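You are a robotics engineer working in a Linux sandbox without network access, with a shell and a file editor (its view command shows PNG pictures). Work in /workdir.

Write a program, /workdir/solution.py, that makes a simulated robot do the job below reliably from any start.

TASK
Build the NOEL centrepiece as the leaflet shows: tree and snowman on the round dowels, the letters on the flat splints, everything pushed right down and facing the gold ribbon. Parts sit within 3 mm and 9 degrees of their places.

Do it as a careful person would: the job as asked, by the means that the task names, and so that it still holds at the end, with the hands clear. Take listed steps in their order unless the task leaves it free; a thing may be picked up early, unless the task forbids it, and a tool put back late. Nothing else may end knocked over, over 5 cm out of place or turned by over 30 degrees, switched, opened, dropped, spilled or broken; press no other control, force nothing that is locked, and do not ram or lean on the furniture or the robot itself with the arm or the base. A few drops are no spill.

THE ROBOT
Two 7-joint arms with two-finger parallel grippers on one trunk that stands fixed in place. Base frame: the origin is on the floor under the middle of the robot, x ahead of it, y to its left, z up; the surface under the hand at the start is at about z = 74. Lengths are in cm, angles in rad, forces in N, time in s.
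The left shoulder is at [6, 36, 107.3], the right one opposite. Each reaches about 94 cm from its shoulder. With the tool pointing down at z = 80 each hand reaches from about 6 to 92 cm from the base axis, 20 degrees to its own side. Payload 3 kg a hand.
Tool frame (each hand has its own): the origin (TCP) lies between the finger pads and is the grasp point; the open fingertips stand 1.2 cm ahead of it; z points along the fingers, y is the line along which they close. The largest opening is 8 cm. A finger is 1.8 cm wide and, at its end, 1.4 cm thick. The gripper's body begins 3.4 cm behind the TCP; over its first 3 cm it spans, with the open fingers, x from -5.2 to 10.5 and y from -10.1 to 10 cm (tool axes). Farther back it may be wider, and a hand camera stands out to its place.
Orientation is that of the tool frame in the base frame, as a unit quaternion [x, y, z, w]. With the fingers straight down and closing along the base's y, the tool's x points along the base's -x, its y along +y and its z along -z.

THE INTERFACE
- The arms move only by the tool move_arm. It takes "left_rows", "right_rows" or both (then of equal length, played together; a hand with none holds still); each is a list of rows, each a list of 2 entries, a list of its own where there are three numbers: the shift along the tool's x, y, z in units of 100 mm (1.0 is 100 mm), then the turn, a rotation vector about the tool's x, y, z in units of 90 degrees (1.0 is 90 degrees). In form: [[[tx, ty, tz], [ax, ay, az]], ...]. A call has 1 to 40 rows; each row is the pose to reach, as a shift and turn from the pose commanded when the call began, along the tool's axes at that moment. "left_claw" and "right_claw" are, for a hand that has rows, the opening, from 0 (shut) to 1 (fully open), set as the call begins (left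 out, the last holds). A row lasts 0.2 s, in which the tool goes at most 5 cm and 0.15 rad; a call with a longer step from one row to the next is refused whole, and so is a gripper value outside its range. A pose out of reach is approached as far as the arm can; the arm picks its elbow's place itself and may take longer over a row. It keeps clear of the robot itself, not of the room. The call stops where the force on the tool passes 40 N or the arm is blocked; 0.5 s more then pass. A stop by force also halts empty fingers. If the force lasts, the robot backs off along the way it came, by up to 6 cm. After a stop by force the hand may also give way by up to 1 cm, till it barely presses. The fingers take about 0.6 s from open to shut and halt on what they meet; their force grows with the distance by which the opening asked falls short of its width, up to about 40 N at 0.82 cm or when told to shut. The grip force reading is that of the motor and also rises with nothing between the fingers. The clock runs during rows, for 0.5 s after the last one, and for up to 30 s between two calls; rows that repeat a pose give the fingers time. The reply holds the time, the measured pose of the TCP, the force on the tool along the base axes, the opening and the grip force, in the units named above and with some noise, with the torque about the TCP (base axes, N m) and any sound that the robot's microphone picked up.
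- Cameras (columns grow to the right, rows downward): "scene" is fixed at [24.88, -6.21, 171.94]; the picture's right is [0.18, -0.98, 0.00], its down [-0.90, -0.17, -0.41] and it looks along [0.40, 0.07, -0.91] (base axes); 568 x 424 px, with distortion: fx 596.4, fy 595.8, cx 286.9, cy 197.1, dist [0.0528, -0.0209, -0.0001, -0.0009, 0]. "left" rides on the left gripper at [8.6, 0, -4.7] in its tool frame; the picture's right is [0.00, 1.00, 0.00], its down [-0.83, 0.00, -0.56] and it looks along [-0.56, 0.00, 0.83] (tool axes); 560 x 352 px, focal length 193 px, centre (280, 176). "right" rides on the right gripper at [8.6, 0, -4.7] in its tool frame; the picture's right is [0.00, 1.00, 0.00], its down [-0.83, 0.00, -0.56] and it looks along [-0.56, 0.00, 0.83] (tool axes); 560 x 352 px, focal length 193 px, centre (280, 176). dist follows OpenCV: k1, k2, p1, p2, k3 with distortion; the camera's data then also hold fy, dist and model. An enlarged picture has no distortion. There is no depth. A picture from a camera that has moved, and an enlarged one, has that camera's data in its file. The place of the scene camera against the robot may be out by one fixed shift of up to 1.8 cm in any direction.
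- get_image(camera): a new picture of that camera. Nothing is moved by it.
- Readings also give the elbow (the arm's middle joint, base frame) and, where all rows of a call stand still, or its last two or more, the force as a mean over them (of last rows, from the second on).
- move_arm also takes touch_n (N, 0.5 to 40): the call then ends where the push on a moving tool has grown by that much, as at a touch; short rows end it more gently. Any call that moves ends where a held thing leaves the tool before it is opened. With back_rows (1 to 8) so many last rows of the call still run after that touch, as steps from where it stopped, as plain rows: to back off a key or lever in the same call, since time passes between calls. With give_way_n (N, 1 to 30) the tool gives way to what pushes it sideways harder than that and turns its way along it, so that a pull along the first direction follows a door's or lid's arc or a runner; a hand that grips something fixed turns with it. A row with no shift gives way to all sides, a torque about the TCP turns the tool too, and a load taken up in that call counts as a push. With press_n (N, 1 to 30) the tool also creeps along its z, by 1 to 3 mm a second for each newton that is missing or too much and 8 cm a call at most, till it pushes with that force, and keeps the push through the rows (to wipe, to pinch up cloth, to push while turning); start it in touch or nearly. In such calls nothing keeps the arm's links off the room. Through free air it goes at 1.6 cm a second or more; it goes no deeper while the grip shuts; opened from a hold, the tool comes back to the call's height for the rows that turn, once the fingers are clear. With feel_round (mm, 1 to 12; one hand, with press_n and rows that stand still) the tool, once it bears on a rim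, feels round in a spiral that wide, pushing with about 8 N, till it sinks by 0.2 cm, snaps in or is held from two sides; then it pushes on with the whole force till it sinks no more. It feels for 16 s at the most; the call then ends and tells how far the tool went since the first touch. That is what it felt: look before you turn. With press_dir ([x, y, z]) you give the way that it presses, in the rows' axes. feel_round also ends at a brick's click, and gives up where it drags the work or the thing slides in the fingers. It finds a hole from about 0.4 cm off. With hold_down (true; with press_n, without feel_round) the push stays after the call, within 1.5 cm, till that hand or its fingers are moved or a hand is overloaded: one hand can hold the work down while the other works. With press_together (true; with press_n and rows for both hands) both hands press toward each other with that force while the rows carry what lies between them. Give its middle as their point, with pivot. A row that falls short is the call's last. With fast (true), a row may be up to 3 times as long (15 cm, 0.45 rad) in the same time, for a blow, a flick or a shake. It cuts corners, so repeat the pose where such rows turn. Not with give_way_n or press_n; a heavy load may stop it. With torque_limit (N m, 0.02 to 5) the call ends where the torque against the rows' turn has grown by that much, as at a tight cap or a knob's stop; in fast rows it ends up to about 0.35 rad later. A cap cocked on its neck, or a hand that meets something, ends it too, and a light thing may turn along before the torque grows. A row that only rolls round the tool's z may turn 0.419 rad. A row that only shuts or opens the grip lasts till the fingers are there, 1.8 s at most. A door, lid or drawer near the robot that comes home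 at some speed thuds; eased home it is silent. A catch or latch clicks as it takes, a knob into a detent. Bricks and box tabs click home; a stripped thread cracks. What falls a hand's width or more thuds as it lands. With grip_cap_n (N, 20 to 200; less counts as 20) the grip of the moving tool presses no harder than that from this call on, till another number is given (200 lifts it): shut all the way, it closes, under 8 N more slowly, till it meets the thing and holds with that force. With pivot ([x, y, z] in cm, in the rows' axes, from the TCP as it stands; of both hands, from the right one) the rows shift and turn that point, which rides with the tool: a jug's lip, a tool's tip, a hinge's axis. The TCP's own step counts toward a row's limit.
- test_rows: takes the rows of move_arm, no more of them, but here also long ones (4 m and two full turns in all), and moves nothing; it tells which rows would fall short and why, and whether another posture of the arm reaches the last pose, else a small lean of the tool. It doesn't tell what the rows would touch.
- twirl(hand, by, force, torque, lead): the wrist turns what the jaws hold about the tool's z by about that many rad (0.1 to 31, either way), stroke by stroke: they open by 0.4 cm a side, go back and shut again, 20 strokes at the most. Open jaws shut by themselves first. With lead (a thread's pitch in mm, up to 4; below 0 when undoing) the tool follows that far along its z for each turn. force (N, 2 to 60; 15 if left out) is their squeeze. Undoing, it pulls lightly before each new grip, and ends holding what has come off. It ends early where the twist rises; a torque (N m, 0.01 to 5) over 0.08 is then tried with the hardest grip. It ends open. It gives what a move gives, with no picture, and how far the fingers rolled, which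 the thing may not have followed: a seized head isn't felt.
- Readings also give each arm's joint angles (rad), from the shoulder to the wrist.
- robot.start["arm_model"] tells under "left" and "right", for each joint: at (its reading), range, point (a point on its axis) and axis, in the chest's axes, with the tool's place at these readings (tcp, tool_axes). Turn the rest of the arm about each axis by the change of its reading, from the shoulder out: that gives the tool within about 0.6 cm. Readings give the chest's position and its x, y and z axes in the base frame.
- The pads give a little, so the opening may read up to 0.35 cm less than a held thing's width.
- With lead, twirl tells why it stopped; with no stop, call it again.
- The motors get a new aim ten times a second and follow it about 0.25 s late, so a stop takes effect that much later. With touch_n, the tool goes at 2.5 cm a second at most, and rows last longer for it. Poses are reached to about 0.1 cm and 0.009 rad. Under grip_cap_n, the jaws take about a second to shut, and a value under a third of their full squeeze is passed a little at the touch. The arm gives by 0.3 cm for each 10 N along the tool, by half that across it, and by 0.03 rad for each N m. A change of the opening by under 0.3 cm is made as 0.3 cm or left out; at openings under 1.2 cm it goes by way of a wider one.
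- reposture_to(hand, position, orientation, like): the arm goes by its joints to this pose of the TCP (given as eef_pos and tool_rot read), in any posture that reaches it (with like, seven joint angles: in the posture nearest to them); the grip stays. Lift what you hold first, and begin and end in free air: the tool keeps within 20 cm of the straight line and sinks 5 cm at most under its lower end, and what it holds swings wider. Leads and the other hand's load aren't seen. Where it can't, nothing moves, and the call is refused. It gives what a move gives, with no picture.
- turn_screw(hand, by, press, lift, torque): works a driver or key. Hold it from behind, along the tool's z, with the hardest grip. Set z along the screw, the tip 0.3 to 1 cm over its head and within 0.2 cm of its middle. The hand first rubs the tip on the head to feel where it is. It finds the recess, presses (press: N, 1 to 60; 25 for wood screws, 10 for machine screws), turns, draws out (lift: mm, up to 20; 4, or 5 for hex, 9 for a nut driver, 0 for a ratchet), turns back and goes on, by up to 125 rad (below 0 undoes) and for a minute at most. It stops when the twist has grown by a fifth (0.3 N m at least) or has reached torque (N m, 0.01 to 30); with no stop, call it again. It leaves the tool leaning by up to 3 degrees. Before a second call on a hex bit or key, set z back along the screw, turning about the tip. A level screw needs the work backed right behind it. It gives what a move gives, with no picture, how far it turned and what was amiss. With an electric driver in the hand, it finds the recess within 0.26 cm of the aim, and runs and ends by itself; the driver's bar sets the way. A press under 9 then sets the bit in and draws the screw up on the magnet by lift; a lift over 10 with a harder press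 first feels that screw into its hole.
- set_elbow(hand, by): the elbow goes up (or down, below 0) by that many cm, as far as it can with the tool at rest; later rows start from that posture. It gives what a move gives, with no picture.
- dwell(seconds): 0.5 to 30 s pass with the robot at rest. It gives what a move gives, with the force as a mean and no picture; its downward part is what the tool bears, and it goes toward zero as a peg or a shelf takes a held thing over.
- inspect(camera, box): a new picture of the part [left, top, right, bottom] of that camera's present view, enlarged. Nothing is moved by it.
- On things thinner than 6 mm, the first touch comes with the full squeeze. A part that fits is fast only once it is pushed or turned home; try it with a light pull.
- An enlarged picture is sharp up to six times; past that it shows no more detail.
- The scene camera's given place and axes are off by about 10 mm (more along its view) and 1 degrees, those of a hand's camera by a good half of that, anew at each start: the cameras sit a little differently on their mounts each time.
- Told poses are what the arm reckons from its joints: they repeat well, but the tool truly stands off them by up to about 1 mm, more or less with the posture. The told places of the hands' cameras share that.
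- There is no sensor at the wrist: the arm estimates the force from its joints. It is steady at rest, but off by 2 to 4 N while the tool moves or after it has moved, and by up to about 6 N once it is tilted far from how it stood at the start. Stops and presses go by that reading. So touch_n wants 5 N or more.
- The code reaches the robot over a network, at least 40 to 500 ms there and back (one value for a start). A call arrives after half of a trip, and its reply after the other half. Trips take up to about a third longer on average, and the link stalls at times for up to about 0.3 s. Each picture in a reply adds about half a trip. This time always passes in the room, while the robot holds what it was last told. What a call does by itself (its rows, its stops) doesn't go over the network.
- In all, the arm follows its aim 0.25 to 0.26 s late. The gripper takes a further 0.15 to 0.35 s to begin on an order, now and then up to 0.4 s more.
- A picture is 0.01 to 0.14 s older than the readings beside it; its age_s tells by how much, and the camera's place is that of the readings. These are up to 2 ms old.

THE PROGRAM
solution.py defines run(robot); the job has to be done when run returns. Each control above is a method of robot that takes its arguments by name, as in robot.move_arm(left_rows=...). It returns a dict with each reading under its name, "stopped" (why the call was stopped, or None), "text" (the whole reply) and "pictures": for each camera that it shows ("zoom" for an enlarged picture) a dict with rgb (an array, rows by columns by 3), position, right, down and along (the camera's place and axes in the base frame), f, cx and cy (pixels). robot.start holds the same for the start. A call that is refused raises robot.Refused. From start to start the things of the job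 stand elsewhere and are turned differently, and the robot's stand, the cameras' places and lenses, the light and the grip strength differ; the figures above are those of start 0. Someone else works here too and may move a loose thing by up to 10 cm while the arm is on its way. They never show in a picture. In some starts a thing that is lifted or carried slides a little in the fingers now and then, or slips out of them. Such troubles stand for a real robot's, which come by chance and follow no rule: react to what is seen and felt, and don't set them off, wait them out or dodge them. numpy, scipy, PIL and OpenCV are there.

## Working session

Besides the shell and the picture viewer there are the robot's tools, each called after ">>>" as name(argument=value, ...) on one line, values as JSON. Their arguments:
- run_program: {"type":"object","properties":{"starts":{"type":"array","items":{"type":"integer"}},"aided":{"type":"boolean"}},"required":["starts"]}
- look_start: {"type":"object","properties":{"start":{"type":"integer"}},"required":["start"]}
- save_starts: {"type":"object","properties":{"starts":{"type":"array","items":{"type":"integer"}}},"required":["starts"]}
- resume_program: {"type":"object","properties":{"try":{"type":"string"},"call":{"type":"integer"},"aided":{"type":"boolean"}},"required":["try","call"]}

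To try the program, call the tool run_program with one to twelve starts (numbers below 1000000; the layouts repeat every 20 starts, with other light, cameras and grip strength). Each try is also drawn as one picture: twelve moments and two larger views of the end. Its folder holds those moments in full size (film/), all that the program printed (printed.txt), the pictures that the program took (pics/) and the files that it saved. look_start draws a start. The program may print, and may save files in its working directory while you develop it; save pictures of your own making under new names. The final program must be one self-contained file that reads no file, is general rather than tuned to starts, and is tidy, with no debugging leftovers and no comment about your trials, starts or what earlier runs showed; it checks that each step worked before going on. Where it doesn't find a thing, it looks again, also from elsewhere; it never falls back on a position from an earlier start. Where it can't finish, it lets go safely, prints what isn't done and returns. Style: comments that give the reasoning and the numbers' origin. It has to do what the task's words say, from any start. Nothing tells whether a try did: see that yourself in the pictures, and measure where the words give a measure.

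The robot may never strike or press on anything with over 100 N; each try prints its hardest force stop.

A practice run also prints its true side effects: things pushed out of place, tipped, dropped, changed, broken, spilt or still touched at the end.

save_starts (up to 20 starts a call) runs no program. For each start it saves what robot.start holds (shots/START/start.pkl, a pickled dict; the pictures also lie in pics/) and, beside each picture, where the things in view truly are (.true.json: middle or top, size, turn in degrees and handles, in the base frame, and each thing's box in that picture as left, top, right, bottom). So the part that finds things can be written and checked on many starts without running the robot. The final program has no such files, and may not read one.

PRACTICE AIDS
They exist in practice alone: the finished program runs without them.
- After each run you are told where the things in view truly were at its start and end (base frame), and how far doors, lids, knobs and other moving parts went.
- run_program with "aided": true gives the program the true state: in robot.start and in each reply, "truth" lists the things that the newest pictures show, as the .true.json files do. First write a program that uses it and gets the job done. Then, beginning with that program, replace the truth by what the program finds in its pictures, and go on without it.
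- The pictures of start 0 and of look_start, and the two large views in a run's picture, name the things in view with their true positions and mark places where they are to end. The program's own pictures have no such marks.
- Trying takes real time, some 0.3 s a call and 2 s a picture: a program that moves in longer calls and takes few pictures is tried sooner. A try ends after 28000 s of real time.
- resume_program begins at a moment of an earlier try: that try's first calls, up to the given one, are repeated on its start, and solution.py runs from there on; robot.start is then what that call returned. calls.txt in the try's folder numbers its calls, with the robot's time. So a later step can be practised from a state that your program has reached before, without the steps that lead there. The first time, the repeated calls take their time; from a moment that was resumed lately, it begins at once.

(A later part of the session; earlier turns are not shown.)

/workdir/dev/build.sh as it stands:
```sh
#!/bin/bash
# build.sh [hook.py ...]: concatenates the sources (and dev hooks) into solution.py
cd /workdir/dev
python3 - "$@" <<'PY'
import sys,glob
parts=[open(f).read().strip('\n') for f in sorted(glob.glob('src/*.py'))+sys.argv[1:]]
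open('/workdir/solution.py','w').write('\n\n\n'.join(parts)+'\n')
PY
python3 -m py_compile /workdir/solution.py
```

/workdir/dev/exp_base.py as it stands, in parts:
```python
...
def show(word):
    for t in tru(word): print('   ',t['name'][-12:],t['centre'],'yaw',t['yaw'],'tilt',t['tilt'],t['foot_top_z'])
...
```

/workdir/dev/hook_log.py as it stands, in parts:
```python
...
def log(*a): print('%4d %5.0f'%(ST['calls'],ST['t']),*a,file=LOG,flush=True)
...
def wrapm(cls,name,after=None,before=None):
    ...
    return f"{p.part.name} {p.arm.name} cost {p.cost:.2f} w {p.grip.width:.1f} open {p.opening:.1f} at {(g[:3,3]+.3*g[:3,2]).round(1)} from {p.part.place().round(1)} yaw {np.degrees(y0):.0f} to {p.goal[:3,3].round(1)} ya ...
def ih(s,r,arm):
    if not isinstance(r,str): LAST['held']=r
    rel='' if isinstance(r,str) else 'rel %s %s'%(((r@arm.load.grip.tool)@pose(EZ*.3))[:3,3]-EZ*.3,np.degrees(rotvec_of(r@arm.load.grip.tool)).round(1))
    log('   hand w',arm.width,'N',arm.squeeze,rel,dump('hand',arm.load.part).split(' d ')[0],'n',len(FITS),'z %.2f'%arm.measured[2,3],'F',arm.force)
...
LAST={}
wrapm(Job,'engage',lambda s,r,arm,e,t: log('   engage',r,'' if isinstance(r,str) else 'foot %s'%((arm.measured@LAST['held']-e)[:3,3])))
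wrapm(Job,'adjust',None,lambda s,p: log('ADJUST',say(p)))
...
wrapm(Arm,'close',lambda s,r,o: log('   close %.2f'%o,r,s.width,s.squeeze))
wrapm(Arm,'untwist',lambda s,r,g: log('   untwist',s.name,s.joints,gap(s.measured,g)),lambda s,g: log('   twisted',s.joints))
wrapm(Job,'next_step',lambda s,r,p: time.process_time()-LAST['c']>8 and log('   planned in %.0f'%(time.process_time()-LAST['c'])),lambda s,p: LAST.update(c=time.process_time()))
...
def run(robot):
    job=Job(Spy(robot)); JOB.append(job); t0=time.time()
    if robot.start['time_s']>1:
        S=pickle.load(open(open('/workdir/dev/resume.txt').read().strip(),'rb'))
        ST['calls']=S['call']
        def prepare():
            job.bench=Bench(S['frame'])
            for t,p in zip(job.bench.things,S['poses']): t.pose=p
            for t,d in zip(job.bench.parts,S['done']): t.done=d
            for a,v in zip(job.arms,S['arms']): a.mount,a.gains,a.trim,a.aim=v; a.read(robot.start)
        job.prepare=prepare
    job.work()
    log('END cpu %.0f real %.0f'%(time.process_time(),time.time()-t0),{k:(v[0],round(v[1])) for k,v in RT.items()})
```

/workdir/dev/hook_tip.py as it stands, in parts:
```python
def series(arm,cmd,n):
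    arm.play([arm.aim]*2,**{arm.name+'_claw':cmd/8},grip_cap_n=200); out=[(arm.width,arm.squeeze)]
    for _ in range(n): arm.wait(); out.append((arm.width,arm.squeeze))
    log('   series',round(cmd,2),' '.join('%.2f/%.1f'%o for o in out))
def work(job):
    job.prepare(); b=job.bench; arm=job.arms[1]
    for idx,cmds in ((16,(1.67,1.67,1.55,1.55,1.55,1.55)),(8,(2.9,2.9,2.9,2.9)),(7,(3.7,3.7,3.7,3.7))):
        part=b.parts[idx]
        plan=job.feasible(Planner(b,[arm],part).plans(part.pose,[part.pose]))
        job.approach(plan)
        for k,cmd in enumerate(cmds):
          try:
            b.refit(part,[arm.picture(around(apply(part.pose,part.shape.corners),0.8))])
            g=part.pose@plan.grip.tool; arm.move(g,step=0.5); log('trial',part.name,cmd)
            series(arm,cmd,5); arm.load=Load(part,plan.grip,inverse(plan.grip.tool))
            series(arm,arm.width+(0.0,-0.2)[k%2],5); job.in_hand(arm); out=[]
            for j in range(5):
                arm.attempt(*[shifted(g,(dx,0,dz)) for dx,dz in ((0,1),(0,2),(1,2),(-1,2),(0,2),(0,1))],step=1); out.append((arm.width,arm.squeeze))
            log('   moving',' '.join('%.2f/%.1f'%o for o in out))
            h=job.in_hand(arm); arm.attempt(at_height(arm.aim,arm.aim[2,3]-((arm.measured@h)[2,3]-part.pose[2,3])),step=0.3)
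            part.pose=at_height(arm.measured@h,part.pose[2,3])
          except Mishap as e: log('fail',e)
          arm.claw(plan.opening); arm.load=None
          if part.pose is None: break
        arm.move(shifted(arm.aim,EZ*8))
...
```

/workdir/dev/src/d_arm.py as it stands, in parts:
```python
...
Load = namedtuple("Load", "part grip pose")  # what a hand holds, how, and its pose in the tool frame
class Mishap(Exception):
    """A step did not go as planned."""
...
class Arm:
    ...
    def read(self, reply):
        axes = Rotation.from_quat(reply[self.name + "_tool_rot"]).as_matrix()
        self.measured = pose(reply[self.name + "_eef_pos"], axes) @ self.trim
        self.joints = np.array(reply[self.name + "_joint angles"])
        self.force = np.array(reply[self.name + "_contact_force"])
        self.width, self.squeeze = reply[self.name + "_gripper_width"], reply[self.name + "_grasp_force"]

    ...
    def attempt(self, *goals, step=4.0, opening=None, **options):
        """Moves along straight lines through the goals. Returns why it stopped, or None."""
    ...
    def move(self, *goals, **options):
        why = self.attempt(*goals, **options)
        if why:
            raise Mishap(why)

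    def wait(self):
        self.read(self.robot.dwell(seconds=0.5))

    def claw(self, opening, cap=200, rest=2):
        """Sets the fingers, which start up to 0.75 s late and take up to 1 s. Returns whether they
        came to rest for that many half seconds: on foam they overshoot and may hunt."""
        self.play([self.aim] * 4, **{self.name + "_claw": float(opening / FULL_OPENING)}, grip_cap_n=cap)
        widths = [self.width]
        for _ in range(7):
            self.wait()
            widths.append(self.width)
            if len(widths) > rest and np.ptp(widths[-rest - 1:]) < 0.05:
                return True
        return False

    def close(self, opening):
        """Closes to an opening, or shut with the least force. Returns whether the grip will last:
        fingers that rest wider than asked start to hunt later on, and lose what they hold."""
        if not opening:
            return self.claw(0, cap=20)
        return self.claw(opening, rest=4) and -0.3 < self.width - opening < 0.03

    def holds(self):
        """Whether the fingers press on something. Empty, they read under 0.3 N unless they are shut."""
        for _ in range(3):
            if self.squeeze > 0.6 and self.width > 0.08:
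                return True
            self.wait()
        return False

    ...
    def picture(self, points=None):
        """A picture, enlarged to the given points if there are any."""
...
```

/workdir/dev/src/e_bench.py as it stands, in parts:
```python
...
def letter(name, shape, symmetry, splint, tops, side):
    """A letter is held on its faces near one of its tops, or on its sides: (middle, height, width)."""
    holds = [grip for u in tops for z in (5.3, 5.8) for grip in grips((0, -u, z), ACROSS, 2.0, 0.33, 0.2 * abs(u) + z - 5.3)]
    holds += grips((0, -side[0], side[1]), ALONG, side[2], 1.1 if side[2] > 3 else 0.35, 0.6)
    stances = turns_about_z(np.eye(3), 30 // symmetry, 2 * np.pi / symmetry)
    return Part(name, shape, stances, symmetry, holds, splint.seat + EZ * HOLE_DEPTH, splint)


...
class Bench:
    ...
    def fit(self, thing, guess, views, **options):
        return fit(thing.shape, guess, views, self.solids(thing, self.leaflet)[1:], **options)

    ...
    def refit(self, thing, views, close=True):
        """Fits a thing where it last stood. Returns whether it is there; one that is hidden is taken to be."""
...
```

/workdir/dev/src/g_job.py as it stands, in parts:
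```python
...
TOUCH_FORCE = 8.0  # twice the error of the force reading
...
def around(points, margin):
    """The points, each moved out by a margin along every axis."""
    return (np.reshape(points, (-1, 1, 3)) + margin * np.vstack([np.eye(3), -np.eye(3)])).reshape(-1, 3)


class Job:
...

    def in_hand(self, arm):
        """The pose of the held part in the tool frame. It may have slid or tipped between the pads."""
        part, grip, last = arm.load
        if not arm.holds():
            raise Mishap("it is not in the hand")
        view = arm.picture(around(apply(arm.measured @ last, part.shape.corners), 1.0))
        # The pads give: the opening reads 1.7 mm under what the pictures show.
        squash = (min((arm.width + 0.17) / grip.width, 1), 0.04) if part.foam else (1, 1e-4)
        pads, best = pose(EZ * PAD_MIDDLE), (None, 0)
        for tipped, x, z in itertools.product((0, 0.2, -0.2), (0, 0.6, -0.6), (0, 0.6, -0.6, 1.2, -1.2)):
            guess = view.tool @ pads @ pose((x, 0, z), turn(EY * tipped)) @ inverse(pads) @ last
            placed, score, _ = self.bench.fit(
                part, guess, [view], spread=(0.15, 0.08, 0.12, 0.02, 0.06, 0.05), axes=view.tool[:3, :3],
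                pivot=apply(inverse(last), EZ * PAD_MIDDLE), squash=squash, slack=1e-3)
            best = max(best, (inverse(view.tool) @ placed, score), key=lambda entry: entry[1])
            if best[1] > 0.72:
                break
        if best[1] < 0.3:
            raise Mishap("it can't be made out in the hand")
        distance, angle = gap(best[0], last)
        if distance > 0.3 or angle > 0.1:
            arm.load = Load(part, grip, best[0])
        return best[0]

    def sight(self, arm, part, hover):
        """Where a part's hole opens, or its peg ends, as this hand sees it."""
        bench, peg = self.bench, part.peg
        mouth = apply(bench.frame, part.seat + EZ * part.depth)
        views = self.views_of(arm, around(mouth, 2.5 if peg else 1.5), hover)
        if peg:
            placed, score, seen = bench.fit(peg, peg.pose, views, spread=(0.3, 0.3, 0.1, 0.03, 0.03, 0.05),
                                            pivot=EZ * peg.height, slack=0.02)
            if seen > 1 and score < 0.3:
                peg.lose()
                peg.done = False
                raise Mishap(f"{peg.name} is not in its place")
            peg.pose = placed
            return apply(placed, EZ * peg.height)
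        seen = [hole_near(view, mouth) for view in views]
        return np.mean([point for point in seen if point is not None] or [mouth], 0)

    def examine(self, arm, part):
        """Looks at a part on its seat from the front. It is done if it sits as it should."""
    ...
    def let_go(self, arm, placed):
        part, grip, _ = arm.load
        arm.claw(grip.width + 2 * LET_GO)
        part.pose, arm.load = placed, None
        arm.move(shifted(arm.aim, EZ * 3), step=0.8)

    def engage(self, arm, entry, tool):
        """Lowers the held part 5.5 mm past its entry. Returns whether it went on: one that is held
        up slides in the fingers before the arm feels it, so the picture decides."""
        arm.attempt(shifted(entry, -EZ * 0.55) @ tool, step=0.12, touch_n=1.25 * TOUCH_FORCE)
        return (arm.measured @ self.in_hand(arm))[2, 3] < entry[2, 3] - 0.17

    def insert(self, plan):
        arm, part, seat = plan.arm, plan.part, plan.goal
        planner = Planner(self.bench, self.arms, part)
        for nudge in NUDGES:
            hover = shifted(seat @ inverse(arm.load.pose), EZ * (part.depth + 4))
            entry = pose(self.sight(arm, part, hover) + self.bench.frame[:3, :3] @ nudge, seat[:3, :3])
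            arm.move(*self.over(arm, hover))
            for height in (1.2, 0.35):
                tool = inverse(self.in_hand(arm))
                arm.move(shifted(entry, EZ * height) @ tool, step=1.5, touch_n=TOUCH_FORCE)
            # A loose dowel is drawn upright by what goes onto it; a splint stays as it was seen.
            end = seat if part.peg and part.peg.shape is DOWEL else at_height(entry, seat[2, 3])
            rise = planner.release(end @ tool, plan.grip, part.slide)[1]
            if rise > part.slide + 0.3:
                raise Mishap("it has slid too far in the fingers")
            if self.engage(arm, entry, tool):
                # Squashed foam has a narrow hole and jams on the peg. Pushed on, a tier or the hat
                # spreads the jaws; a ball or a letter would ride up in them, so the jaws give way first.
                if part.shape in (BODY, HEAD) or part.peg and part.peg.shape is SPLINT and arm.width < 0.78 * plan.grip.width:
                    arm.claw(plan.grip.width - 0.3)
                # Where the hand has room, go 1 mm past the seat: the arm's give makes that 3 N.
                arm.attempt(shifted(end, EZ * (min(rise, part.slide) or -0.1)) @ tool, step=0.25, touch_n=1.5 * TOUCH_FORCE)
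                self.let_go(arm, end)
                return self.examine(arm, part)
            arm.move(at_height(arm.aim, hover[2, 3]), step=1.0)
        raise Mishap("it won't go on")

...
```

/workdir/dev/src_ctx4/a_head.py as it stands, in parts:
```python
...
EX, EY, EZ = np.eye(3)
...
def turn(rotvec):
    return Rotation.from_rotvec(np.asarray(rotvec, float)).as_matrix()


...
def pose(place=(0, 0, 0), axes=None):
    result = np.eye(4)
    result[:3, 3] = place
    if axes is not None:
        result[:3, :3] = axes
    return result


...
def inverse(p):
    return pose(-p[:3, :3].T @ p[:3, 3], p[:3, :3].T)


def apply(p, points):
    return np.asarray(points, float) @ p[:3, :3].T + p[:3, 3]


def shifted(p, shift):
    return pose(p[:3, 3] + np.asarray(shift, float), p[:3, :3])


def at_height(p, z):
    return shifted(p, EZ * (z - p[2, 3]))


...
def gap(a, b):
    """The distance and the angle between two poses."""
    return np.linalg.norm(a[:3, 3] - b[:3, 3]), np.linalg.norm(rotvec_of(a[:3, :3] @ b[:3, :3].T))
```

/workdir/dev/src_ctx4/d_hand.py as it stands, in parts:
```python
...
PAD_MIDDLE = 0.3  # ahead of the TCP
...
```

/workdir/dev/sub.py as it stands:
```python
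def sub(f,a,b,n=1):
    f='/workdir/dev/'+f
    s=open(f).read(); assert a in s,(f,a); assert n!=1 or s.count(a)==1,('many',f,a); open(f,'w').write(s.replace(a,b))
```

>>> resume_program(try="025_start4", call=446)

```text
start 4: the program crashed; ended at 613 s after 37 calls; force stops 0; side effects: noel o is still touched; picture: runs/033_start4/film.png
truly, at the start (base frame, cm): round bamboo dowel middle [59.1, 18.9, 80.4], turned -90.0 degrees; round bamboo dowel middle [59.1, 15.0, 80.4], turned -90.0 degrees; flat bamboo splint middle [39.3, 21.8, 76.5], turned -90.0 degrees; flat bamboo splint middle [39.3, 19.2, 76.5], turned -90.0 degrees; largest green tree tier middle [50.8, 9.0, 75.9], turned -90.0 degrees; large green tree tier middle [34.9, 27.8, 75.9], turned 79.0 degrees; small green tree tier middle [33.3, -0.6, 75.7], turned -169.0 degrees; smallest green tree tier middle [42.8, 8.8, 75.9], turned -90.0 degrees; gold tree star middle [62.3, 13.7, 77.1], turned 97.0 degrees; snowman body middle [68.3, -35.5, 76.2], turned -165.0 degrees; snowman head middle [54.7, -34.7, 76.6], turned -124.0 degrees; black snowman hat middle [60.2, -46.2, 75.9], turned 101.0 degrees; red letter n middle [49.2, -43.6, 78.0], turned 164.0 degrees; red letter o middle [43.5, -29.1, 78.0], turned -63.0 degrees; red letter e middle [35.9, -46.1, 78.0], turned 28.0 degrees; red letter l middle [50.8, -27.9, 78.0], turned 93.0 degrees
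truly, at the end (base frame, cm): round bamboo dowel middle [48.5, -17.1, 81.0], turned -120.0 degrees; flat bamboo splint middle [39.3, 19.2, 76.5], turned -90.0 degrees; flat bamboo splint middle [39.3, 16.6, 76.5], turned -90.0 degrees; flat bamboo splint middle [39.3, 14.0, 76.5], turned -90.0 degrees; largest green tree tier middle [48.4, -2.8, 78.7], turned -101.0 degrees; large green tree tier middle [48.4, -2.9, 80.7], turned -61.0 degrees; small green tree tier middle [48.4, -2.9, 82.7], turned -12.0 degrees; smallest green tree tier middle [48.3, -3.0, 84.7], turned -103.0 degrees; gold tree star middle [48.3, -3.0, 87.9], turned 89.0 degrees; snowman body middle [68.3, -35.5, 76.2], turned -165.0 degrees; snowman head middle [54.7, -34.7, 76.6], turned -124.0 degrees; black snowman hat middle [60.2, -46.2, 75.9], turned 101.0 degrees; red letter n middle [49.2, -43.6, 78.0], turned 164.0 degrees; red letter o middle [42.8, -29.4, 78.1], turned -63.0 degrees; red letter l middle [50.8, -27.9, 78.0], turned 93.0 degrees; white foam plinth middle [45.9, -9.9, 76.3], turned -90.0 degrees
Traceback (most recent call last):
  File "solution.py", line 1824, in run
    job.work()
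    ~~~~~~~~^^
  File "solution.py", line 1841, in work
    g=part.pose@plan.grip.tool; arm.move(g,step=0.5); log('trial',part.name,cmd)
      ~~~~~~~~~^~~~~~~~~~~~~~~
ValueError: matmul: Input operand 0 does not have enough dimensions (has 0, gufunc core with signature (n?,k),(k,m?)->(n?,m?) requires 1)
```

```bash
cd /workdir/runs/033_start4; cut -c1-130 log.txt | grep -v "   test" | grep -v refit
```

```text
 456   578 trial the O 1.67
 462   586    series 1.67 1.76/0.0 1.22/18.6 1.69/1.5 1.73/1.3 1.76/2.4 1.73/2.1
 468   593    series 1.73 1.76/2.2 1.73/2.9 1.76/2.6 1.76/2.6 1.73/0.9 1.73/2.3
 469   593    hand w 1.73 N 2.3 rel [-0.03  0.04  0.06] [ 0.3 -0.1  0.4] [3] sc 0.98 seen 16 n 1 z 80.45 F [-0.3  1.2 -1. ]
 470   595    STOP row 7 (right hand): the held thing left the tool [] [43.44, -29.12, 81.5] [-1.4, 0.8, -1.3]
 473   599    STOP row 3 (right hand): the held thing left the tool [] [43.98, -29.0, 82.3] [-1.9, 1.2, 1.4]
 476   605    moving 1.73/2.4 1.73/2.2 1.94/9.6 1.98/10.2 1.87/7.9
 477   605    hand w 1.87 N 7.9 rel [-0.05  0.04  0.3 ] [0.2 0.6 0.3] [4] sc 0.99 seen 16 n 1 z 81.39 F [-0.7 -0.1  0.1]
 478   607    STOP row 4 (right hand): the held thing left the tool [] [43.45, -28.96, 80.67] [-0.5, 0.6, 2.3]
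```

```bash
cd /workdir/dev; python3 - <<'EOF'
import sys; sys.path.insert(0,'/workdir/dev')
from sub import sub
f='hook_tip.py'
sub(f,"b.refit(part,[arm.picture(around(apply(part.pose,part.shape.corners),0.8))])","v=arm.picture(around(apply(part.pose,part.shape.corners),1.5)); part.pose=b.fit(part,part.pose,[v],reaches=(1,0.7,0.4,0.25,0.12),spread=(0.6,0.6,0.05,0.02,0.02,0.1))[0]")
sub(f,"((16,(1.67,1.67,1.55,1.55,1.55,1.55))","((16,(1.8,1.8,1.7,1.7,1.55,1.55,1.55,1.55))")
sub(f,"series(arm,arm.width+(0.0,-0.2)[k%2],5)","series(arm,cmd-(0.1,0.2)[k%2] if arm.width>cmd-0.05 else cmd,5)")
sub(f,"for j in range(5)","for j in range(4)")
EOF
./build.sh hook_log.py hook_tip.py
```

```text
(no output)
```

>>> resume_program(try="025_start4", call=446)

```text
start 4: the program ran to its end; ended at 1104 s after 416 calls; force stops 0; side effects: none; picture: runs/034_start4/film.png
truly, at the start (base frame, cm): round bamboo dowel middle [59.1, 18.9, 80.4], turned -90.0 degrees; round bamboo dowel middle [59.1, 15.0, 80.4], turned -90.0 degrees; flat bamboo splint middle [39.3, 21.8, 76.5], turned -90.0 degrees; flat bamboo splint middle [39.3, 19.2, 76.5], turned -90.0 degrees; largest green tree tier middle [50.8, 9.0, 75.9], turned -90.0 degrees; large green tree tier middle [34.9, 27.8, 75.9], turned 79.0 degrees; small green tree tier middle [33.3, -0.6, 75.7], turned -169.0 degrees; smallest green tree tier middle [42.8, 8.8, 75.9], turned -90.0 degrees; gold tree star middle [62.3, 13.7, 77.1], turned 97.0 degrees; snowman body middle [68.3, -35.5, 76.2], turned -165.0 degrees; snowman head middle [54.7, -34.7, 76.6], turned -124.0 degrees; black snowman hat middle [60.2, -46.2, 75.9], turned 101.0 degrees; red letter n middle [49.2, -43.6, 78.0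], turned 164.0 degrees; red letter o middle [43.5, -29.1, 78.0], turned -63.0 degrees; red letter e middle [35.9, -46.1, 78.0], turned 28.0 degrees; red letter l middle [50.8, -27.9, 78.0], turned 93.0 degrees
truly, at the end (base frame, cm): round bamboo dowel middle [48.5, -17.1, 81.0], turned -120.0 degrees; flat bamboo splint middle [39.3, 19.2, 76.5], turned -90.0 degrees; flat bamboo splint middle [39.3, 16.6, 76.5], turned -90.0 degrees; flat bamboo splint middle [39.3, 14.0, 76.5], turned -90.0 degrees; largest green tree tier middle [48.4, -2.8, 78.7], turned -101.0 degrees; large green tree tier middle [48.4, -2.9, 80.7], turned -61.0 degrees; small green tree tier middle [48.4, -2.9, 82.7], turned -12.0 degrees; smallest green tree tier middle [48.3, -3.0, 84.7], turned -103.0 degrees; gold tree star middle [48.3, -3.0, 87.9], turned 89.0 degrees; snowman body middle [68.5, -35.5, 76.2], turned -166.0 degrees; snowman head middle [53.1, -33.7, 76.6], turned -179.0 degrees; black snowman hat middle [60.2, -46.2, 75.9], turned 101.0 degrees; red letter n middle [47.2, -43.6, 78.0], turned 157.0 degrees; red letter o middle [43.2, -29.0, 78.0], turned -63.0 degrees; red letter e middle [35.9, -46.1, 78.0], turned 28.0 degrees; red letter l middle [50.8, -27.9, 78.0], turned 93.0 degrees
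```

```bash
cd /workdir/runs/034_start4; cut -c1-100 log.txt | grep -v "   test" | grep -v refit | sed 's/(right hand): the held thing//'
```

```text
 456   578 trial the O 1.8
 462   586    series 1.8 1.76/1.9 1.76/1.6 1.76/2.5 1.76/1.8 1.80/2.5 1.76/2.0
 468   592    series 1.7 1.69/2.5 1.04/13.2 1.73/1.4 1.73/1.7 1.73/1.9 1.73/2.2
 469   592    hand w 1.73 N 2.2 rel [-0.07  0.05 -0.04] [ 0.2 -0.5  0.3] [2] sc 0.98 seen 16 n 1 z 8
 473   602    moving 1.76/2.8 1.76/2.5 1.73/2.3 1.73/2.3
 474   602    hand w 1.73 N 2.3 rel [-0.09  0.05  0.16] [0.3 0.1 0.1] [3] sc 0.98 seen 18 n 1 z 81.3
 480   610 trial the O 1.8
 486   617    series 1.8 1.76/2.0 1.76/2.4 1.80/2.9 1.76/2.1 1.80/2.9 1.76/2.6
 487   618    STOP row 2  left the tool [] [43.5, -29.13, 80.38] [0.8, 0
 492   624    series 1.6 1.62/2.7 1.62/3.1 1.62/3.3 1.62/2.7 1.62/3.5 1.62/3.6
 493   624    hand w 1.62 N 3.6 rel [-0.08  0.05  0.04] [ 0.3 -0.2  0.4] [4] sc 0.99 seen 16 n 1 z 8
 495   628    STOP row 5  left the tool [] [43.43, -29.08, 82.3] [4.5, -
 496   629    STOP row 3  left the tool [] [44.16, -29.07, 82.36] [0.9, 
 498   632    STOP row 3  left the tool [] [43.48, -29.04, 82.22] [0.3, 
 500   636    moving 1.62/2.6 1.62/3.4 1.62/3.3 1.76/6.5
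 501   636    hand w 1.76 N 6.5 rel [-0.09  0.05  0.29] [0.4 0.2 0. ] [5] sc 0.99 seen 18 n 1 z 81.3
 507   643 trial the O 1.7
 508   645    STOP row 2  left the tool [] [43.42, -29.0, 80.37] [0.9, -
 513   650    series 1.7 1.66/2.8 1.66/2.3 1.66/2.0 1.66/2.7 1.66/2.3 1.66/2.5
 519   657    series 1.6 1.66/3.3 1.66/2.7 1.69/3.6 1.66/2.3 1.66/3.3 1.66/2.5
 520   657    hand w 1.66 N 2.5 rel [-0.    0.06  0.03] [0.2 0.2 0. ] [6] sc 0.99 seen 17 n 1 z 80.4
 524   666    moving 1.66/3.6 1.66/2.6 1.62/2.4 1.62/2.1
 525   666    hand w 1.62 N 2.1 rel [-0.02  0.05  0.23] [0.2 0.7 0.2] [7] sc 0.97 seen 17 n 1 z 81.3
 531   674 trial the O 1.7
 532   675    STOP row 2  left the tool [] [43.41, -29.01, 80.34] [-0.7,
 537   681    series 1.7 1.66/2.2 1.66/2.7 1.66/2.7 1.66/2.5 1.66/2.4 1.66/2.6
 538   682    STOP row 2  left the tool [] [43.43, -29.0, 80.39] [-0.9, 
 543   687    series 1.5 0.97/20.9 1.58/2.5 1.58/2.9 1.58/2.6 1.58/2.7 1.58/2.8
 544   687    hand w 1.58 N 2.8 rel [0.   0.06 0.05] [ 0.4 -0.1  0. ] [8] sc 0.99 seen 17 n 1 z 80.4
 548   697    STOP row 8  left the tool [] [43.4, -29.07, 81.33] [-0.7, 
 550   701    STOP row 9  left the tool [] [43.38, -29.01, 81.37] [0.6, 
 551   702    STOP row 2  left the tool [] [43.38, -29.01, 81.37] [0.5, 
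 552   703    moving 1.58/2.9 1.58/2.7 1.58/2.9 1.51/2.7
 553   703    hand w 1.51 N 2.7 rel [0.23 0.08 0.31] [0.2 3.3 0.1] [9] sc 0.73 seen 18 n 1 z 81.42 F
 559   710 trial the O 1.55
 560   711    STOP row 2  left the tool [] [43.35, -28.88, 80.39] [1.3, 
 565   717    series 1.55 1.33/17.1 1.58/7.0 1.58/2.0 1.62/2.2 1.62/2.2 1.62/2.8
 571   724    series 1.45 1.51/4.6 1.48/2.5 1.55/3.0 1.55/3.3 1.55/3.9 1.51/3.0
 572   724    hand w 1.51 N 3.0 rel [0.05 0.05 0.08] [ 0.3 -0.6  0.3] [10] sc 0.99 seen 16 n 1 z 80.
 576   734    moving 1.55/3.2 1.55/3.4 1.55/3.1 1.55/3.0
 577   734    hand w 1.55 N 3.0 rel [0.05 0.07 0.18] [ 0.2 -0.5 -0.1] [11] sc 0.99 seen 18 n 1 z 81.
 583   741 trial the O 1.55
 584   742    STOP row 2  left the tool [] [43.26, -28.96, 80.36] [-1.2,
 589   748    series 1.55 1.48/3.6 1.48/3.6 1.48/3.4 1.48/2.6 1.48/4.0 1.48/4.1
 595   754    series 1.55 1.48/4.0 1.48/3.2 1.48/3.2 1.48/3.1 1.48/3.8 1.48/3.3
 596   754    hand w 1.48 N 3.3 rel [0.03 0.05 0.02] [ 0.3 -0.2  0.4] [12] sc 0.99 seen 16 n 1 z 80.
 600   764    moving 1.48/3.6 1.48/4.2 1.51/4.1 1.48/3.2
 601   764    hand w 1.48 N 3.2 rel [0.01 0.07 0.18] [ 0.4 -0.  -0.1] [13] sc 0.99 seen 18 n 1 z 81.
 607   771 trial the O 1.55
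 608   772    STOP row 2  left the tool [] [43.26, -29.04, 80.37] [-1.0,
 613   778    series 1.55 1.48/3.5 1.48/3.8 1.48/3.6 1.48/3.6 1.48/3.6 1.48/4.3
 619   785    series 1.55 1.48/3.5 1.48/3.2 1.48/3.8 1.48/4.0 1.48/4.1 1.48/3.8
 620   785    hand w 1.48 N 3.8 rel [-0.03  0.05  0.03] [ 0.3 -0.6  0.3] [14] sc 0.99 seen 16 n 1 z 
 624   794    moving 1.48/4.0 1.48/3.8 1.48/3.7 1.48/4.2
 625   794    hand w 1.48 N 4.2 rel [-0.06  0.05  0.17] [ 0.4 -0.1  0.4] [15] sc 0.99 seen 16 n 1 z 
 631   802 trial the O 1.55
 632   803    STOP row 2  left the tool [] [43.22, -28.95, 80.35] [0.4, 
 637   809    series 1.55 1.12/11.5 1.58/1.9 1.66/3.2 1.62/2.4 1.62/2.1 1.62/2.4
 638   810    STOP row 2  left the tool [] [43.22, -28.97, 80.4] [-0.7, 
 643   816    series 1.35 1.26/2.1 0.90/23.5 1.44/3.9 1.48/4.2 1.44/4.5 1.48/4.2
 644   816    hand w 1.48 N 4.2 rel [-0.02  0.06  0.09] [0.3 0.  0.1] [16] sc 0.99 seen 17 n 1 z 80.
 648   825    moving 1.44/3.4 1.48/4.4 1.48/4.3 1.44/4.4
 649   825    hand w 1.44 N 4.4 rel [-0.03  0.06  0.2 ] [0.3 0.1 0.3] [17] sc 0.99 seen 18 n 1 z 81.
 663   843 trial the head 2.9
 664   845    STOP row 2  left the tool [] [55.22, -34.95, 76.88] [1.6, 
 669   850    series 2.9 2.81/1.2 2.88/2.9 2.88/3.0 2.88/2.8 2.88/2.4 2.88/3.0
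 675   857    series 2.8 2.88/3.5 2.88/3.4 2.88/3.3 2.88/2.4 2.88/2.9 2.88/2.7
 676   857    hand w 2.88 N 2.7 rel [0.02 0.07 0.07] [-0.   0.3  2.2] [19] sc 0.84 seen 23 n 1 z 76.
 680   867    moving 2.88/2.7 2.88/2.8 2.88/3.2 2.88/2.6
 681   867    hand w 2.88 N 2.6 rel [0.01 0.07 0.08] [-0.2  0.1  2.2] [20] sc 0.85 seen 23 n 1 z 77.
 687   874 trial the head 2.9
 688   876    STOP row 2  left the tool [] [55.11, -34.86, 76.8] [2.0, 0
 693   881    series 2.9 2.34/9.7 2.92/2.2 2.92/0.4 2.81/19.2 2.92/7.9 3.02/7.2
 694   883    STOP row 2  left the tool [] [55.1, -34.86, 76.83] [2.6, 0
 699   889    series 2.7 2.48/17.6 2.81/2.9 2.74/3.5 2.81/2.1 3.64/0.2 2.38/14.8
 700   889    hand w 2.38 N 14.8 rel [0.97 0.02 0.42] [-0.8 -0.5  8.8] [21] sc 0.80 seen 20 n 7 z 76
 704   898    moving 2.81/3.2 2.77/3.3 2.77/2.9 2.77/3.3
 705   898    hand w 2.77 N 3.3 rel [0.82 0.07 1.16] [-1.6 -3.8 13.4] [22] sc 0.86 seen 22 n 2 z 77.
 711   905 trial the head 2.9
 712   907    STOP row 2  left the tool [] [54.21, -34.76, 76.78] [2.4, 
 717   912    series 2.9 2.41/11.2 2.92/3.0 2.95/1.8 2.56/13.9 2.99/3.8 2.92/0.3
 718   914    STOP row 2  left the tool [] [54.22, -34.78, 76.82] [2.0, 
 723   920    series 2.8 2.34/10.6 2.88/2.3 2.88/2.3 2.88/2.8 2.88/2.6 2.88/2.4
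 724   920    hand w 2.88 N 2.4 rel [1.   0.11 0.31] [-2.1 10.9  8.5] [23] sc 0.64 seen 19 n 45 z 76
 728   930    moving 2.88/2.5 2.88/2.4 2.88/2.2 2.88/2.5
 729   930    hand w 2.88 N 2.5 rel [1.11 0.12 0.27] [-2.4 12.7 11.1] [24] sc 0.73 seen 19 n 1 z 77.
 735   937 trial the head 2.9
 736   939    STOP row 2  left the tool [] [53.18, -34.32, 76.74] [2.9, 
 741   945    series 2.9 2.74/4.7 3.10/2.7 2.92/2.8 2.88/3.4 2.88/2.8 2.88/2.9
 747   952    series 2.7 2.77/3.4 2.74/3.8 2.74/4.1 2.74/3.7 2.74/3.0 2.74/3.7
 748   952    hand w 2.74 N 3.7 rel [ 0.06  0.08 -0.04] [-0.7 10.8  8.3] [25] sc 0.69 seen 19 n 45 z
 752   962    moving 2.74/4.1 2.74/3.9 2.74/3.6 2.74/3.4
 753   962    hand w 2.74 N 3.4 rel [ 0.04  0.08 -0.03] [-1.1 11.1 10.8] [26] sc 0.74 seen 18 n 1 z 
 766   979 trial the body 3.7
 767   980    STOP row 2  left the tool [] [68.35, -35.55, 76.33] [1.3, 
 772   986    series 3.7 3.56/2.9 3.56/3.0 3.56/2.8 3.56/2.8 3.56/2.9 3.56/2.4
 778   993    series 3.7 3.56/2.5 3.56/2.9 3.56/2.4 3.56/2.6 3.56/2.8 3.56/2.6
 779   993    hand w 3.56 N 2.6 rel [ 0.01  0.07 -0.07] [ 0.1 -0.3  0.1] [28] sc 0.89 seen 19 n 1 z 
 783  1002    moving 3.56/2.7 3.56/3.1 3.56/2.1 3.56/2.5
 784  1002    hand w 3.56 N 2.5 rel [ 0.    0.07 -0.07] [ 0.1 -0.3  0. ] [29] sc 0.86 seen 19 n 1 z 
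 790  1010 trial the body 3.7
 791  1011    STOP row 2  left the tool [] [68.47, -35.4, 76.42] [-0.5, 
 796  1017    series 3.7 3.10/8.1 3.82/2.7 3.74/2.0 3.74/1.9 3.74/2.0 3.74/1.8
 797  1018    STOP row 2  left the tool [] [68.47, -35.4, 76.43] [-0.5, 
 802  1024    series 3.5 2.92/8.9 3.49/3.8 3.67/3.3 3.64/2.6 3.38/3.4 3.38/3.4
 803  1024    hand w 3.38 N 3.4 rel [0.44 0.07 0.09] [ 0.  -0.   0.1] [30] sc 0.89 seen 22 n 1 z 76.
 807  1034    moving 3.38/3.7 3.38/3.3 3.38/3.3 3.38/3.9
 808  1034    hand w 3.38 N 3.9 rel [0.48 0.07 0.06] [-0.   0.3  0. ] [31] sc 0.90 seen 22 n 1 z 77.
 814  1041 trial the body 3.7
 815  1043    STOP row 2  left the tool [] [68.34, -34.94, 76.4] [0.5, 0
 820  1048    series 3.7 3.10/7.8 3.71/2.7 3.82/2.8 3.06/8.2 3.74/2.0 3.74/2.0
 821  1050    STOP row 2  left the tool [] [68.35, -34.94, 76.43] [0.5, 
 826  1055    series 3.6 2.99/8.1 3.64/1.7 3.67/5.3 3.82/2.4 3.64/0.1 3.02/8.6
 827  1055    hand w 3.02 N 8.6 rel [-0.44  0.08 -0.08] [ 0.1 -0.6  0.3] [32] sc 0.83 seen 20 n 1 z 
 831  1064    moving 3.67/2.7 3.67/2.6 3.67/2.5 3.67/2.4
 832  1064    hand w 3.67 N 2.4 rel [-0.61  0.07 -0.06] [ 0.1 -0.5  0.1] [33] sc 0.82 seen 19 n 1 z 
 838  1072 trial the body 3.7
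 844  1079    series 3.7 3.78/2.7 3.74/2.0 3.74/1.7 3.74/1.7 3.74/2.4 3.74/2.1
 845  1081    STOP row 2  left the tool [] [68.6, -35.57, 76.43] [-0.6, 
 850  1086    series 3.5 3.02/0.4 3.60/3.1 3.60/2.5 3.60/3.4 3.60/2.5 3.60/2.4
 851  1086    hand w 3.6 N 2.4 rel [0.09 0.07 0.04] [-0.   0.1  0.1] [34] sc 0.89 seen 20 n 1 z 76.5
 855  1096    moving 3.60/2.7 3.60/2.6 3.60/2.8 3.53/3.9
 856  1096    hand w 3.53 N 3.9 rel [0.1  0.07 0.09] [0.1 0.  0.1] [35] sc 0.88 seen 20 n 1 z 77.46 
 857  1098    STOP row 5  left the tool [] [68.59, -35.55, 76.52] [-0.1,
 862  1104 END cpu 6 real 328 {'test_rows': (5, 1), 'move_arm': (164, 176), 'get_image': (3, 1), 'in
```

```bash
cd /workdir/dev; cat > /tmp/e2.py <<'EOF'
import sys; sys.path.insert(0,'/workdir/dev')
from sub import sub
f='src/d_arm.py'
sub(f,"        for _ in range(7):\n            self.wait()","        for _ in range(3 * rest):\n            self.wait()")
sub(f,"np.ptp(widths[-rest - 1:]) < 0.05","np.ptp(widths[-rest - 1:]) < 0.08")
sub(f,"return self.claw(opening, rest=4) and -0.3 < self.width - opening < 0.03","return self.claw(opening, rest=5) and -0.3 < self.width - opening < 0.05")
f='src/e_bench.py'
sub(f,"ACROSS, 2.0, 0.33,","ACROSS, 2.0, 0.25,")
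sub(f,"1.1 if side[2] > 3 else 0.35, 0.6)","1.1 if side[2] > 3 else 0.22, 0.6)")
f='src/g_job.py'
s=open('/workdir/dev/'+f).read()
a=s.index('    def in_hand(self'); b=s.index('    def sight(self')
s=s[:a]+'''    def in_hand(self, arm, rises=(0,)):
        """The pose of the held part in the tool frame. It may have ridden up by one of the rises,
        or else have slid or tipped between the pads."""
        part, grip, last = arm.load
        if not arm.holds():
            raise Mishap("it is not in the hand")
        view = arm.picture(around(apply(arm.measured @ last, part.shape.corners), 1.0))
        # The pads give: the opening reads 1.7 mm under what the pictures show.
        squash = (min((arm.width + 0.17) / grip.width, 1), 0.04) if part.foam else (1, 1e-4)
        pads, best = pose(EZ * PAD_MIDDLE), (None, 0)
        guesses = [shifted(view.tool @ last, EZ * rise) for rise in rises]
        for tipped, x, z in itertools.product((0, 0.2, -0.2), (0, 0.6, -0.6), (0, 0.6, -0.6, 1.2, -1.2)):
            guesses.append(view.tool @ pads @ pose((x, 0, z), turn(EY * tipped)) @ inverse(pads) @ last)
        for count, guess in enumerate(guesses, 1):
            placed, score, _ = self.bench.fit(
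                part, guess, [view], spread=(0.15, 0.08, 0.12, 0.02, 0.06, 0.05), axes=view.tool[:3, :3],
                pivot=apply(inverse(last), EZ * PAD_MIDDLE), squash=squash, slack=1e-3)
            if score > best[1] + 0.02:
                best = inverse(view.tool) @ placed, score
            if count >= len(rises) and best[1] > (0.9 if part.shape.paint == "red" else 0.72):
                break
        held, score = best
        if score < 0.3:
            raise Mishap("it can't be made out in the hand")
        distance, angle = gap(held, last)
        if distance > 0.3 or angle > 0.1:
            arm.load = Load(part, grip, held)
        # The squash draws a slot that is off the middle of the grip towards it.
        return pose(held[:3, 3] * (1, squash[0], 1), held[:3, :3])

'''+s[b:]
a=s.index('    def engage(self'); b=s.index('    def insert(self')
s=s[:a]+'''    def sink(self, arm, goal, tool, way):
        """Pushes the held part down its last way to a pose. Returns whether it went on rather than
        stood on a rim: then it rides up in the fingers before the arm feels it, so the picture decides."""
        arm.attempt(goal @ tool, step=0.12, touch_n=1.25 * TOUCH_FORCE)
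        x, y, z = (arm.measured @ self.in_hand(arm, (0, way / 2, way)) - goal)[:3, 3]
        return np.hypot(x, y) < 0.3 and z < way - 0.17

'''+s[b:]
a=s.index('            if self.engage(arm'); b=s.index('            arm.move(at_height(arm.aim, hover[2, 3]), step=1.0)')
s=s[:a]+'''            if self.sink(arm, shifted(entry, -EZ * 0.55), tool, 0.55):
                # Squashed foam has a narrow hole and jams on the peg. Pushed on, a tier or the hat
                # spreads the jaws; a ball or a letter would ride up in them, so the jaws give way first.
                if part.shape.paint in ("white", "red") and arm.width < 0.86 * plan.grip.width - 0.17:
                    arm.claw(plan.grip.width - 0.3)
                # Where the hand has room, go 1 mm past the seat: the arm's give makes that 3 N.
                last = shifted(end, EZ * (min(rise, part.slide) or -0.1))
                arm.attempt(last @ tool, step=0.25, touch_n=1.5 * TOUCH_FORCE)
                # A letter that is not on its splint topples.
                if part.shape.paint != "red" or self.sink(arm, last, tool, 0.8):
                    self.let_go(arm, end)
                    return self.examine(arm, part)
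'''+s[b:]
open('/workdir/dev/'+f,'w').write(s)
f='hook_log.py'
sub(f,"wrapm(Job,'engage',lambda s,r,arm,e,t: log('   engage',r,","wrapm(Job,'sink',lambda s,r,arm,e,t,w: log('   sink',w,r,")
sub(f,"def ih(s,r,arm):","def ih(s,r,arm,*a):")
sub(f,"log('   untwist',s.name,s.joints,gap(s.measured,g)),lambda s,g: log('   twisted',s.joints))","log('   untwist',s.name,s.joints))")
EOF
python3 /tmp/e2.py && ./build.sh hook_log.py
```

```text
(no output)
```

>>> run_program(starts=[21,22,23,25])

```text
start 21: the program ran to its end; ended at 474 s after 502 calls; force stops 0; side effects: none; picture: runs/035_start21/film.png
truly, at the start (base frame, cm): round bamboo dowel middle [54.1, 33.9, 80.4], turned -90.0 degrees; round bamboo dowel middle [54.1, 30.0, 80.4], turned -90.0 degrees; largest green tree tier middle [45.8, 24.0, 75.9], turned -90.0 degrees; large green tree tier middle [32.9, 43.8, 75.7], turned -178.0 degrees; small green tree tier middle [49.5, 40.6, 75.9], turned -52.0 degrees; smallest green tree tier middle [37.8, 23.8, 75.9], turned -90.0 degrees; gold tree star middle [54.2, 22.0, 77.1], turned -90.0 degrees; snowman body middle [53.7, -8.0, 77.1], turned -103.0 degrees; snowman head middle [42.7, -31.7, 76.6], turned -169.0 degrees; black snowman hat middle [30.4, -24.0, 75.9], turned 77.0 degrees; red letter n middle [45.9, -26.3, 78.0], turned 2.0 degrees; red letter o middle [36.3, -15.4, 78.0], turned -90.0 degrees; red letter e middle [33.8, -32.0, 78.0], turned 1.0 degrees; red letter l middle [46.1, -14.4, 78.0], turned 158.0 degrees; centrepiece leaflet middle [74.5, 1.9, 87.3], turned -78.0 degrees; centrepiece work board middle [43.8, 5.0, 75.6], turned -90.0 degrees
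truly, at the end (base frame, cm): round bamboo dowel middle [41.2, 39.7, 75.2], turned -164.0 degrees; round bamboo dowel middle [54.1, 30.0, 80.4], turned -90.0 degrees; flat bamboo splint middle [34.3, 36.8, 76.5], turned -90.0 degrees; flat bamboo splint middle [34.3, 34.2, 76.5], turned -90.0 degrees; flat bamboo splint middle [34.3, 31.6, 76.5], turned -90.0 degrees; flat bamboo splint middle [34.3, 29.0, 76.5], turned -90.0 degrees; largest green tree tier middle [45.8, 24.0, 75.9], turned -90.0 degrees; large green tree tier middle [32.9, 43.8, 75.7], turned -178.0 degrees; small green tree tier middle [49.5, 40.6, 75.9], turned -52.0 degrees; smallest green tree tier middle [37.8, 23.8, 75.9], turned -90.0 degrees; gold tree star middle [54.2, 22.0, 77.1], turned -90.0 degrees; snowman body middle [53.7, -8.0, 77.1], turned -103.0 degrees; snowman head middle [42.7, -31.7, 76.6], turned -169.0 degrees; black snowman hat middle [30.4, -24.0, 75.9], turned 77.0 degrees; red letter n middle [45.9, -26.3, 78.0], turned 2.0 degrees; red letter o middle [36.3, -15.4, 78.0], turned -90.0 degrees
the tree's dowel: it won't go on
the tree's dowel: something has been moved
Not done: the tree's dowel, the snowman's dowel, the largest tier, the large tier, the small tier, the smallest tier, the star, the body, the head, the hat, the O's splint, the N's splint, the E's splint, the L's splint, the N, the L, the O, the E

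start 22: the program ran to its end; ended at 1334 s after 1300 calls; force stops 0; side effects: none; picture: runs/035_start22/film.png
truly, at the start (base frame, cm): round bamboo dowel middle [59.1, 18.9, 80.4], turned -90.0 degrees; round bamboo dowel middle [59.1, 15.0, 80.4], turned -90.0 degrees; flat bamboo splint middle [39.3, 14.0, 76.5], turned -90.0 degrees; largest green tree tier middle [50.8, 9.0, 75.9], turned -90.0 degrees; large green tree tier middle [50.8, 17.0, 75.9], turned -90.0 degrees; small green tree tier middle [34.0, 22.7, 75.9], turned -115.0 degrees; smallest green tree tier middle [42.8, 8.8, 75.9], turned -90.0 degrees; gold tree star middle [59.2, 7.0, 77.1], turned -90.0 degrees; snowman body middle [57.5, -28.0, 77.1], turned -166.0 degrees; snowman head middle [44.6, -39.7, 76.6], turned -12.0 degrees; black snowman hat middle [61.9, -39.1, 75.9], turned 73.0 degrees; red letter n middle [52.6, -44.1, 78.0], turned 139.0 degrees; red letter o middle [43.1, -33.2, 78.0], turned -147.0 degrees; red letter e middle [35.9, -44.2, 78.0], turned -106.0 degrees; red letter l middle [53.8, -34.3, 78.0], turned -16.0 degrees; white foam plinth middle [45.8, -10.0, 76.3], turned -90.0 degrees
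truly, at the end (base frame, cm): flat bamboo splint middle [39.3, 21.8, 76.5], turned -90.0 degrees; flat bamboo splint middle [42.2, -0.6, 78.7], turned -87.0 degrees; largest green tree tier middle [48.4, -2.8, 78.7], turned -90.0 degrees; large green tree tier middle [48.4, -2.8, 80.7], turned -90.0 degrees; small green tree tier middle [48.4, -2.8, 82.7], turned -164.0 degrees; smallest green tree tier middle [48.4, -2.8, 84.7], turned -90.0 degrees; gold tree star middle [48.3, -2.8, 87.9], turned -90.0 degrees; snowman body middle [48.4, -17.2, 79.9], turned -90.0 degrees; snowman head middle [47.8, -17.2, 83.9], turned -90.0 degrees; black snowman hat middle [48.4, -17.2, 86.7], turned -150.0 degrees; red letter n middle [57.9, -44.0, 78.0], turned 45.0 degrees; red letter o middle [43.1, -33.2, 78.0], turned -147.0 degrees; red letter e middle [35.9, -44.2, 78.0], turned -106.0 degrees; red letter l middle [53.8, -34.3, 78.0], turned -16.0 degrees
the snowman's dowel: it won't go on
the head: it is turned
the E's splint: it is not in the hand
Not done: the E's splint, the L's splint, the N, the L, the O, the E

start 23: the program ran to its end; ended at 385 s after 421 calls; force stops 0; side effects: none; picture: runs/035_start23/film.png
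truly, at the start (base frame, cm): round bamboo dowel middle [74.1, 33.9, 80.4], turned -90.0 degrees; round bamboo dowel middle [74.3, 30.1, 80.4], turned -90.0 degrees; flat bamboo splint middle [54.3, 36.8, 76.5], turned -90.0 degrees; flat bamboo splint middle [54.3, 34.2, 76.5], turned -90.0 degrees; flat bamboo splint middle [54.3, 31.6, 76.5], turned -90.0 degrees; flat bamboo splint middle [54.3, 29.0, 76.5], turned -90.0 degrees; largest green tree tier middle [65.8, 24.0, 75.9], turned -90.0 degrees; large green tree tier middle [77.1, 40.0, 75.9], turned 179.0 degrees; small green tree tier middle [49.9, 31.8, 75.9], turned 159.0 degrees; smallest green tree tier middle [57.5, 25.7, 75.9], turned -25.0 degrees; gold tree star middle [74.2, 22.0, 77.1], turned -90.0 degrees; snowman body middle [75.4, -7.6, 77.1], turned 138.0 degrees; snowman head middle [56.0, -22.4, 76.6], turned 146.0 degrees; black snowman hat middle [70.5, -27.1, 75.9], turned -113.0 degrees; red letter n middle [64.8, -24.3, 78.0], turned -90.0 degrees; red letter o middle [56.3, -15.3, 78.0], turned -90.0 degrees
truly, at the end (base frame, cm): round bamboo dowel middle [65.0, 7.0, 78.0], turned -163.0 degrees; round bamboo dowel middle [74.3, 30.1, 80.4], turned -90.0 degrees; flat bamboo splint middle [54.3, 36.8, 76.5], turned -90.0 degrees; flat bamboo splint middle [54.3, 34.2, 76.5], turned -90.0 degrees; flat bamboo splint middle [54.3, 31.6, 76.5], turned -90.0 degrees; flat bamboo splint middle [54.3, 29.0, 76.5], turned -90.0 degrees; largest green tree tier middle [65.8, 24.0, 75.9], turned -90.0 degrees; large green tree tier middle [77.1, 40.0, 75.9], turned 179.0 degrees; small green tree tier middle [49.9, 31.8, 75.9], turned 159.0 degrees; smallest green tree tier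 middle [57.5, 25.7, 75.9], turned -25.0 degrees; gold tree star middle [74.2, 22.0, 77.1], turned -90.0 degrees; snowman body middle [75.4, -7.6, 77.1], turned 138.0 degrees; snowman head middle [56.0, -22.4, 76.6], turned 146.0 degrees; black snowman hat middle [70.5, -27.1, 75.9], turned -113.0 degrees; red letter n middle [64.8, -24.3, 78.0], turned -90.0 degrees; red letter o middle [56.3, -15.3, 78.0], turned -90.0 degrees
the tree's dowel: it is not on its seat
Not done: the tree's dowel, the snowman's dowel, the largest tier, the large tier, the small tier, the smallest tier, the star, the body, the head, the hat, the O's splint, the N's splint, the E's splint, the L's splint, the N, the L, the O, the E

start 25: the program ran to its end; ended at 1429 s after 1247 calls; force stops 0; side effects: none; picture: runs/035_start25/film.png
truly, at the start (base frame, cm): round bamboo dowel middle [54.1, 28.9, 80.4], turned -90.0 degrees; round bamboo dowel middle [54.1, 25.0, 80.4], turned -90.0 degrees; largest green tree tier middle [45.8, 19.0, 75.9], turned -90.0 degrees; large green tree tier middle [55.8, 39.1, 75.6], turned -83.0 degrees; small green tree tier middle [36.5, 38.5, 75.8], turned -12.0 degrees; smallest green tree tier middle [37.5, 20.4, 75.9], turned 84.0 degrees; gold tree star middle [54.2, 17.0, 77.1], turned -90.0 degrees; snowman body middle [54.0, -11.1, 77.1], turned 20.0 degrees; snowman head middle [53.9, -35.3, 76.6], turned 39.0 degrees; black snowman hat middle [45.7, -35.3, 75.9], turned -113.0 degrees; red letter n middle [44.8, -29.3, 78.0], turned -90.0 degrees; red letter o middle [36.3, -20.3, 78.0], turned -90.0 degrees; red letter e middle [39.8, -35.9, 78.0], turned -83.0 degrees; red letter l middle [42.8, -21.4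, 78.0], turned -121.0 degrees; centrepiece leaflet middle [71.4, 4.7, 87.3], turned -92.0 degrees; white foam plinth middle [40.8, 0.0, 76.3], turned -90.0 degrees
truly, at the end (base frame, cm): flat bamboo splint middle [34.3, 31.8, 76.5], turned -90.0 degrees; flat bamboo splint middle [34.3, 29.2, 76.5], turned -90.0 degrees; flat bamboo splint middle [34.3, 26.6, 76.5], turned -90.0 degrees; flat bamboo splint middle [34.3, 24.0, 76.5], turned -90.0 degrees; largest green tree tier middle [43.3, 7.2, 78.7], turned -90.0 degrees; large green tree tier middle [43.3, 7.2, 80.7], turned -97.0 degrees; small green tree tier middle [43.3, 7.2, 82.7], turned 93.0 degrees; smallest green tree tier middle [43.3, 7.2, 84.7], turned 93.0 degrees; gold tree star middle [43.3, 7.2, 87.9], turned -89.0 degrees; snowman body middle [43.4, -7.2, 79.9], turned -74.0 degrees; snowman head middle [42.8, -7.2, 83.9], turned -89.0 degrees; black snowman hat middle [43.4, -7.2, 86.7], turned -76.0 degrees; red letter n middle [44.8, -29.3, 78.0], turned -90.0 degrees; red letter o middle [37.9, -28.0, 78.0], turned -135.0 degrees; red letter e middle [39.8, -35.9, 78.0], turned -83.0 degrees; red letter l middle [42.8, -21.4, 78.0], turned -121.0 degrees
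the small tier: stopped in row 26 (left hand): the held thing left the tool; the commanded pose is now the measured one
the hat: it is not on its seat
the hat: it is not on its seat
the hat: something has been moved
the hat: something has been moved
the hat: something has been moved
Not done: the hat, the O's splint, the N's splint, the E's splint, the L's splint, the N, the L, the O, the E
```

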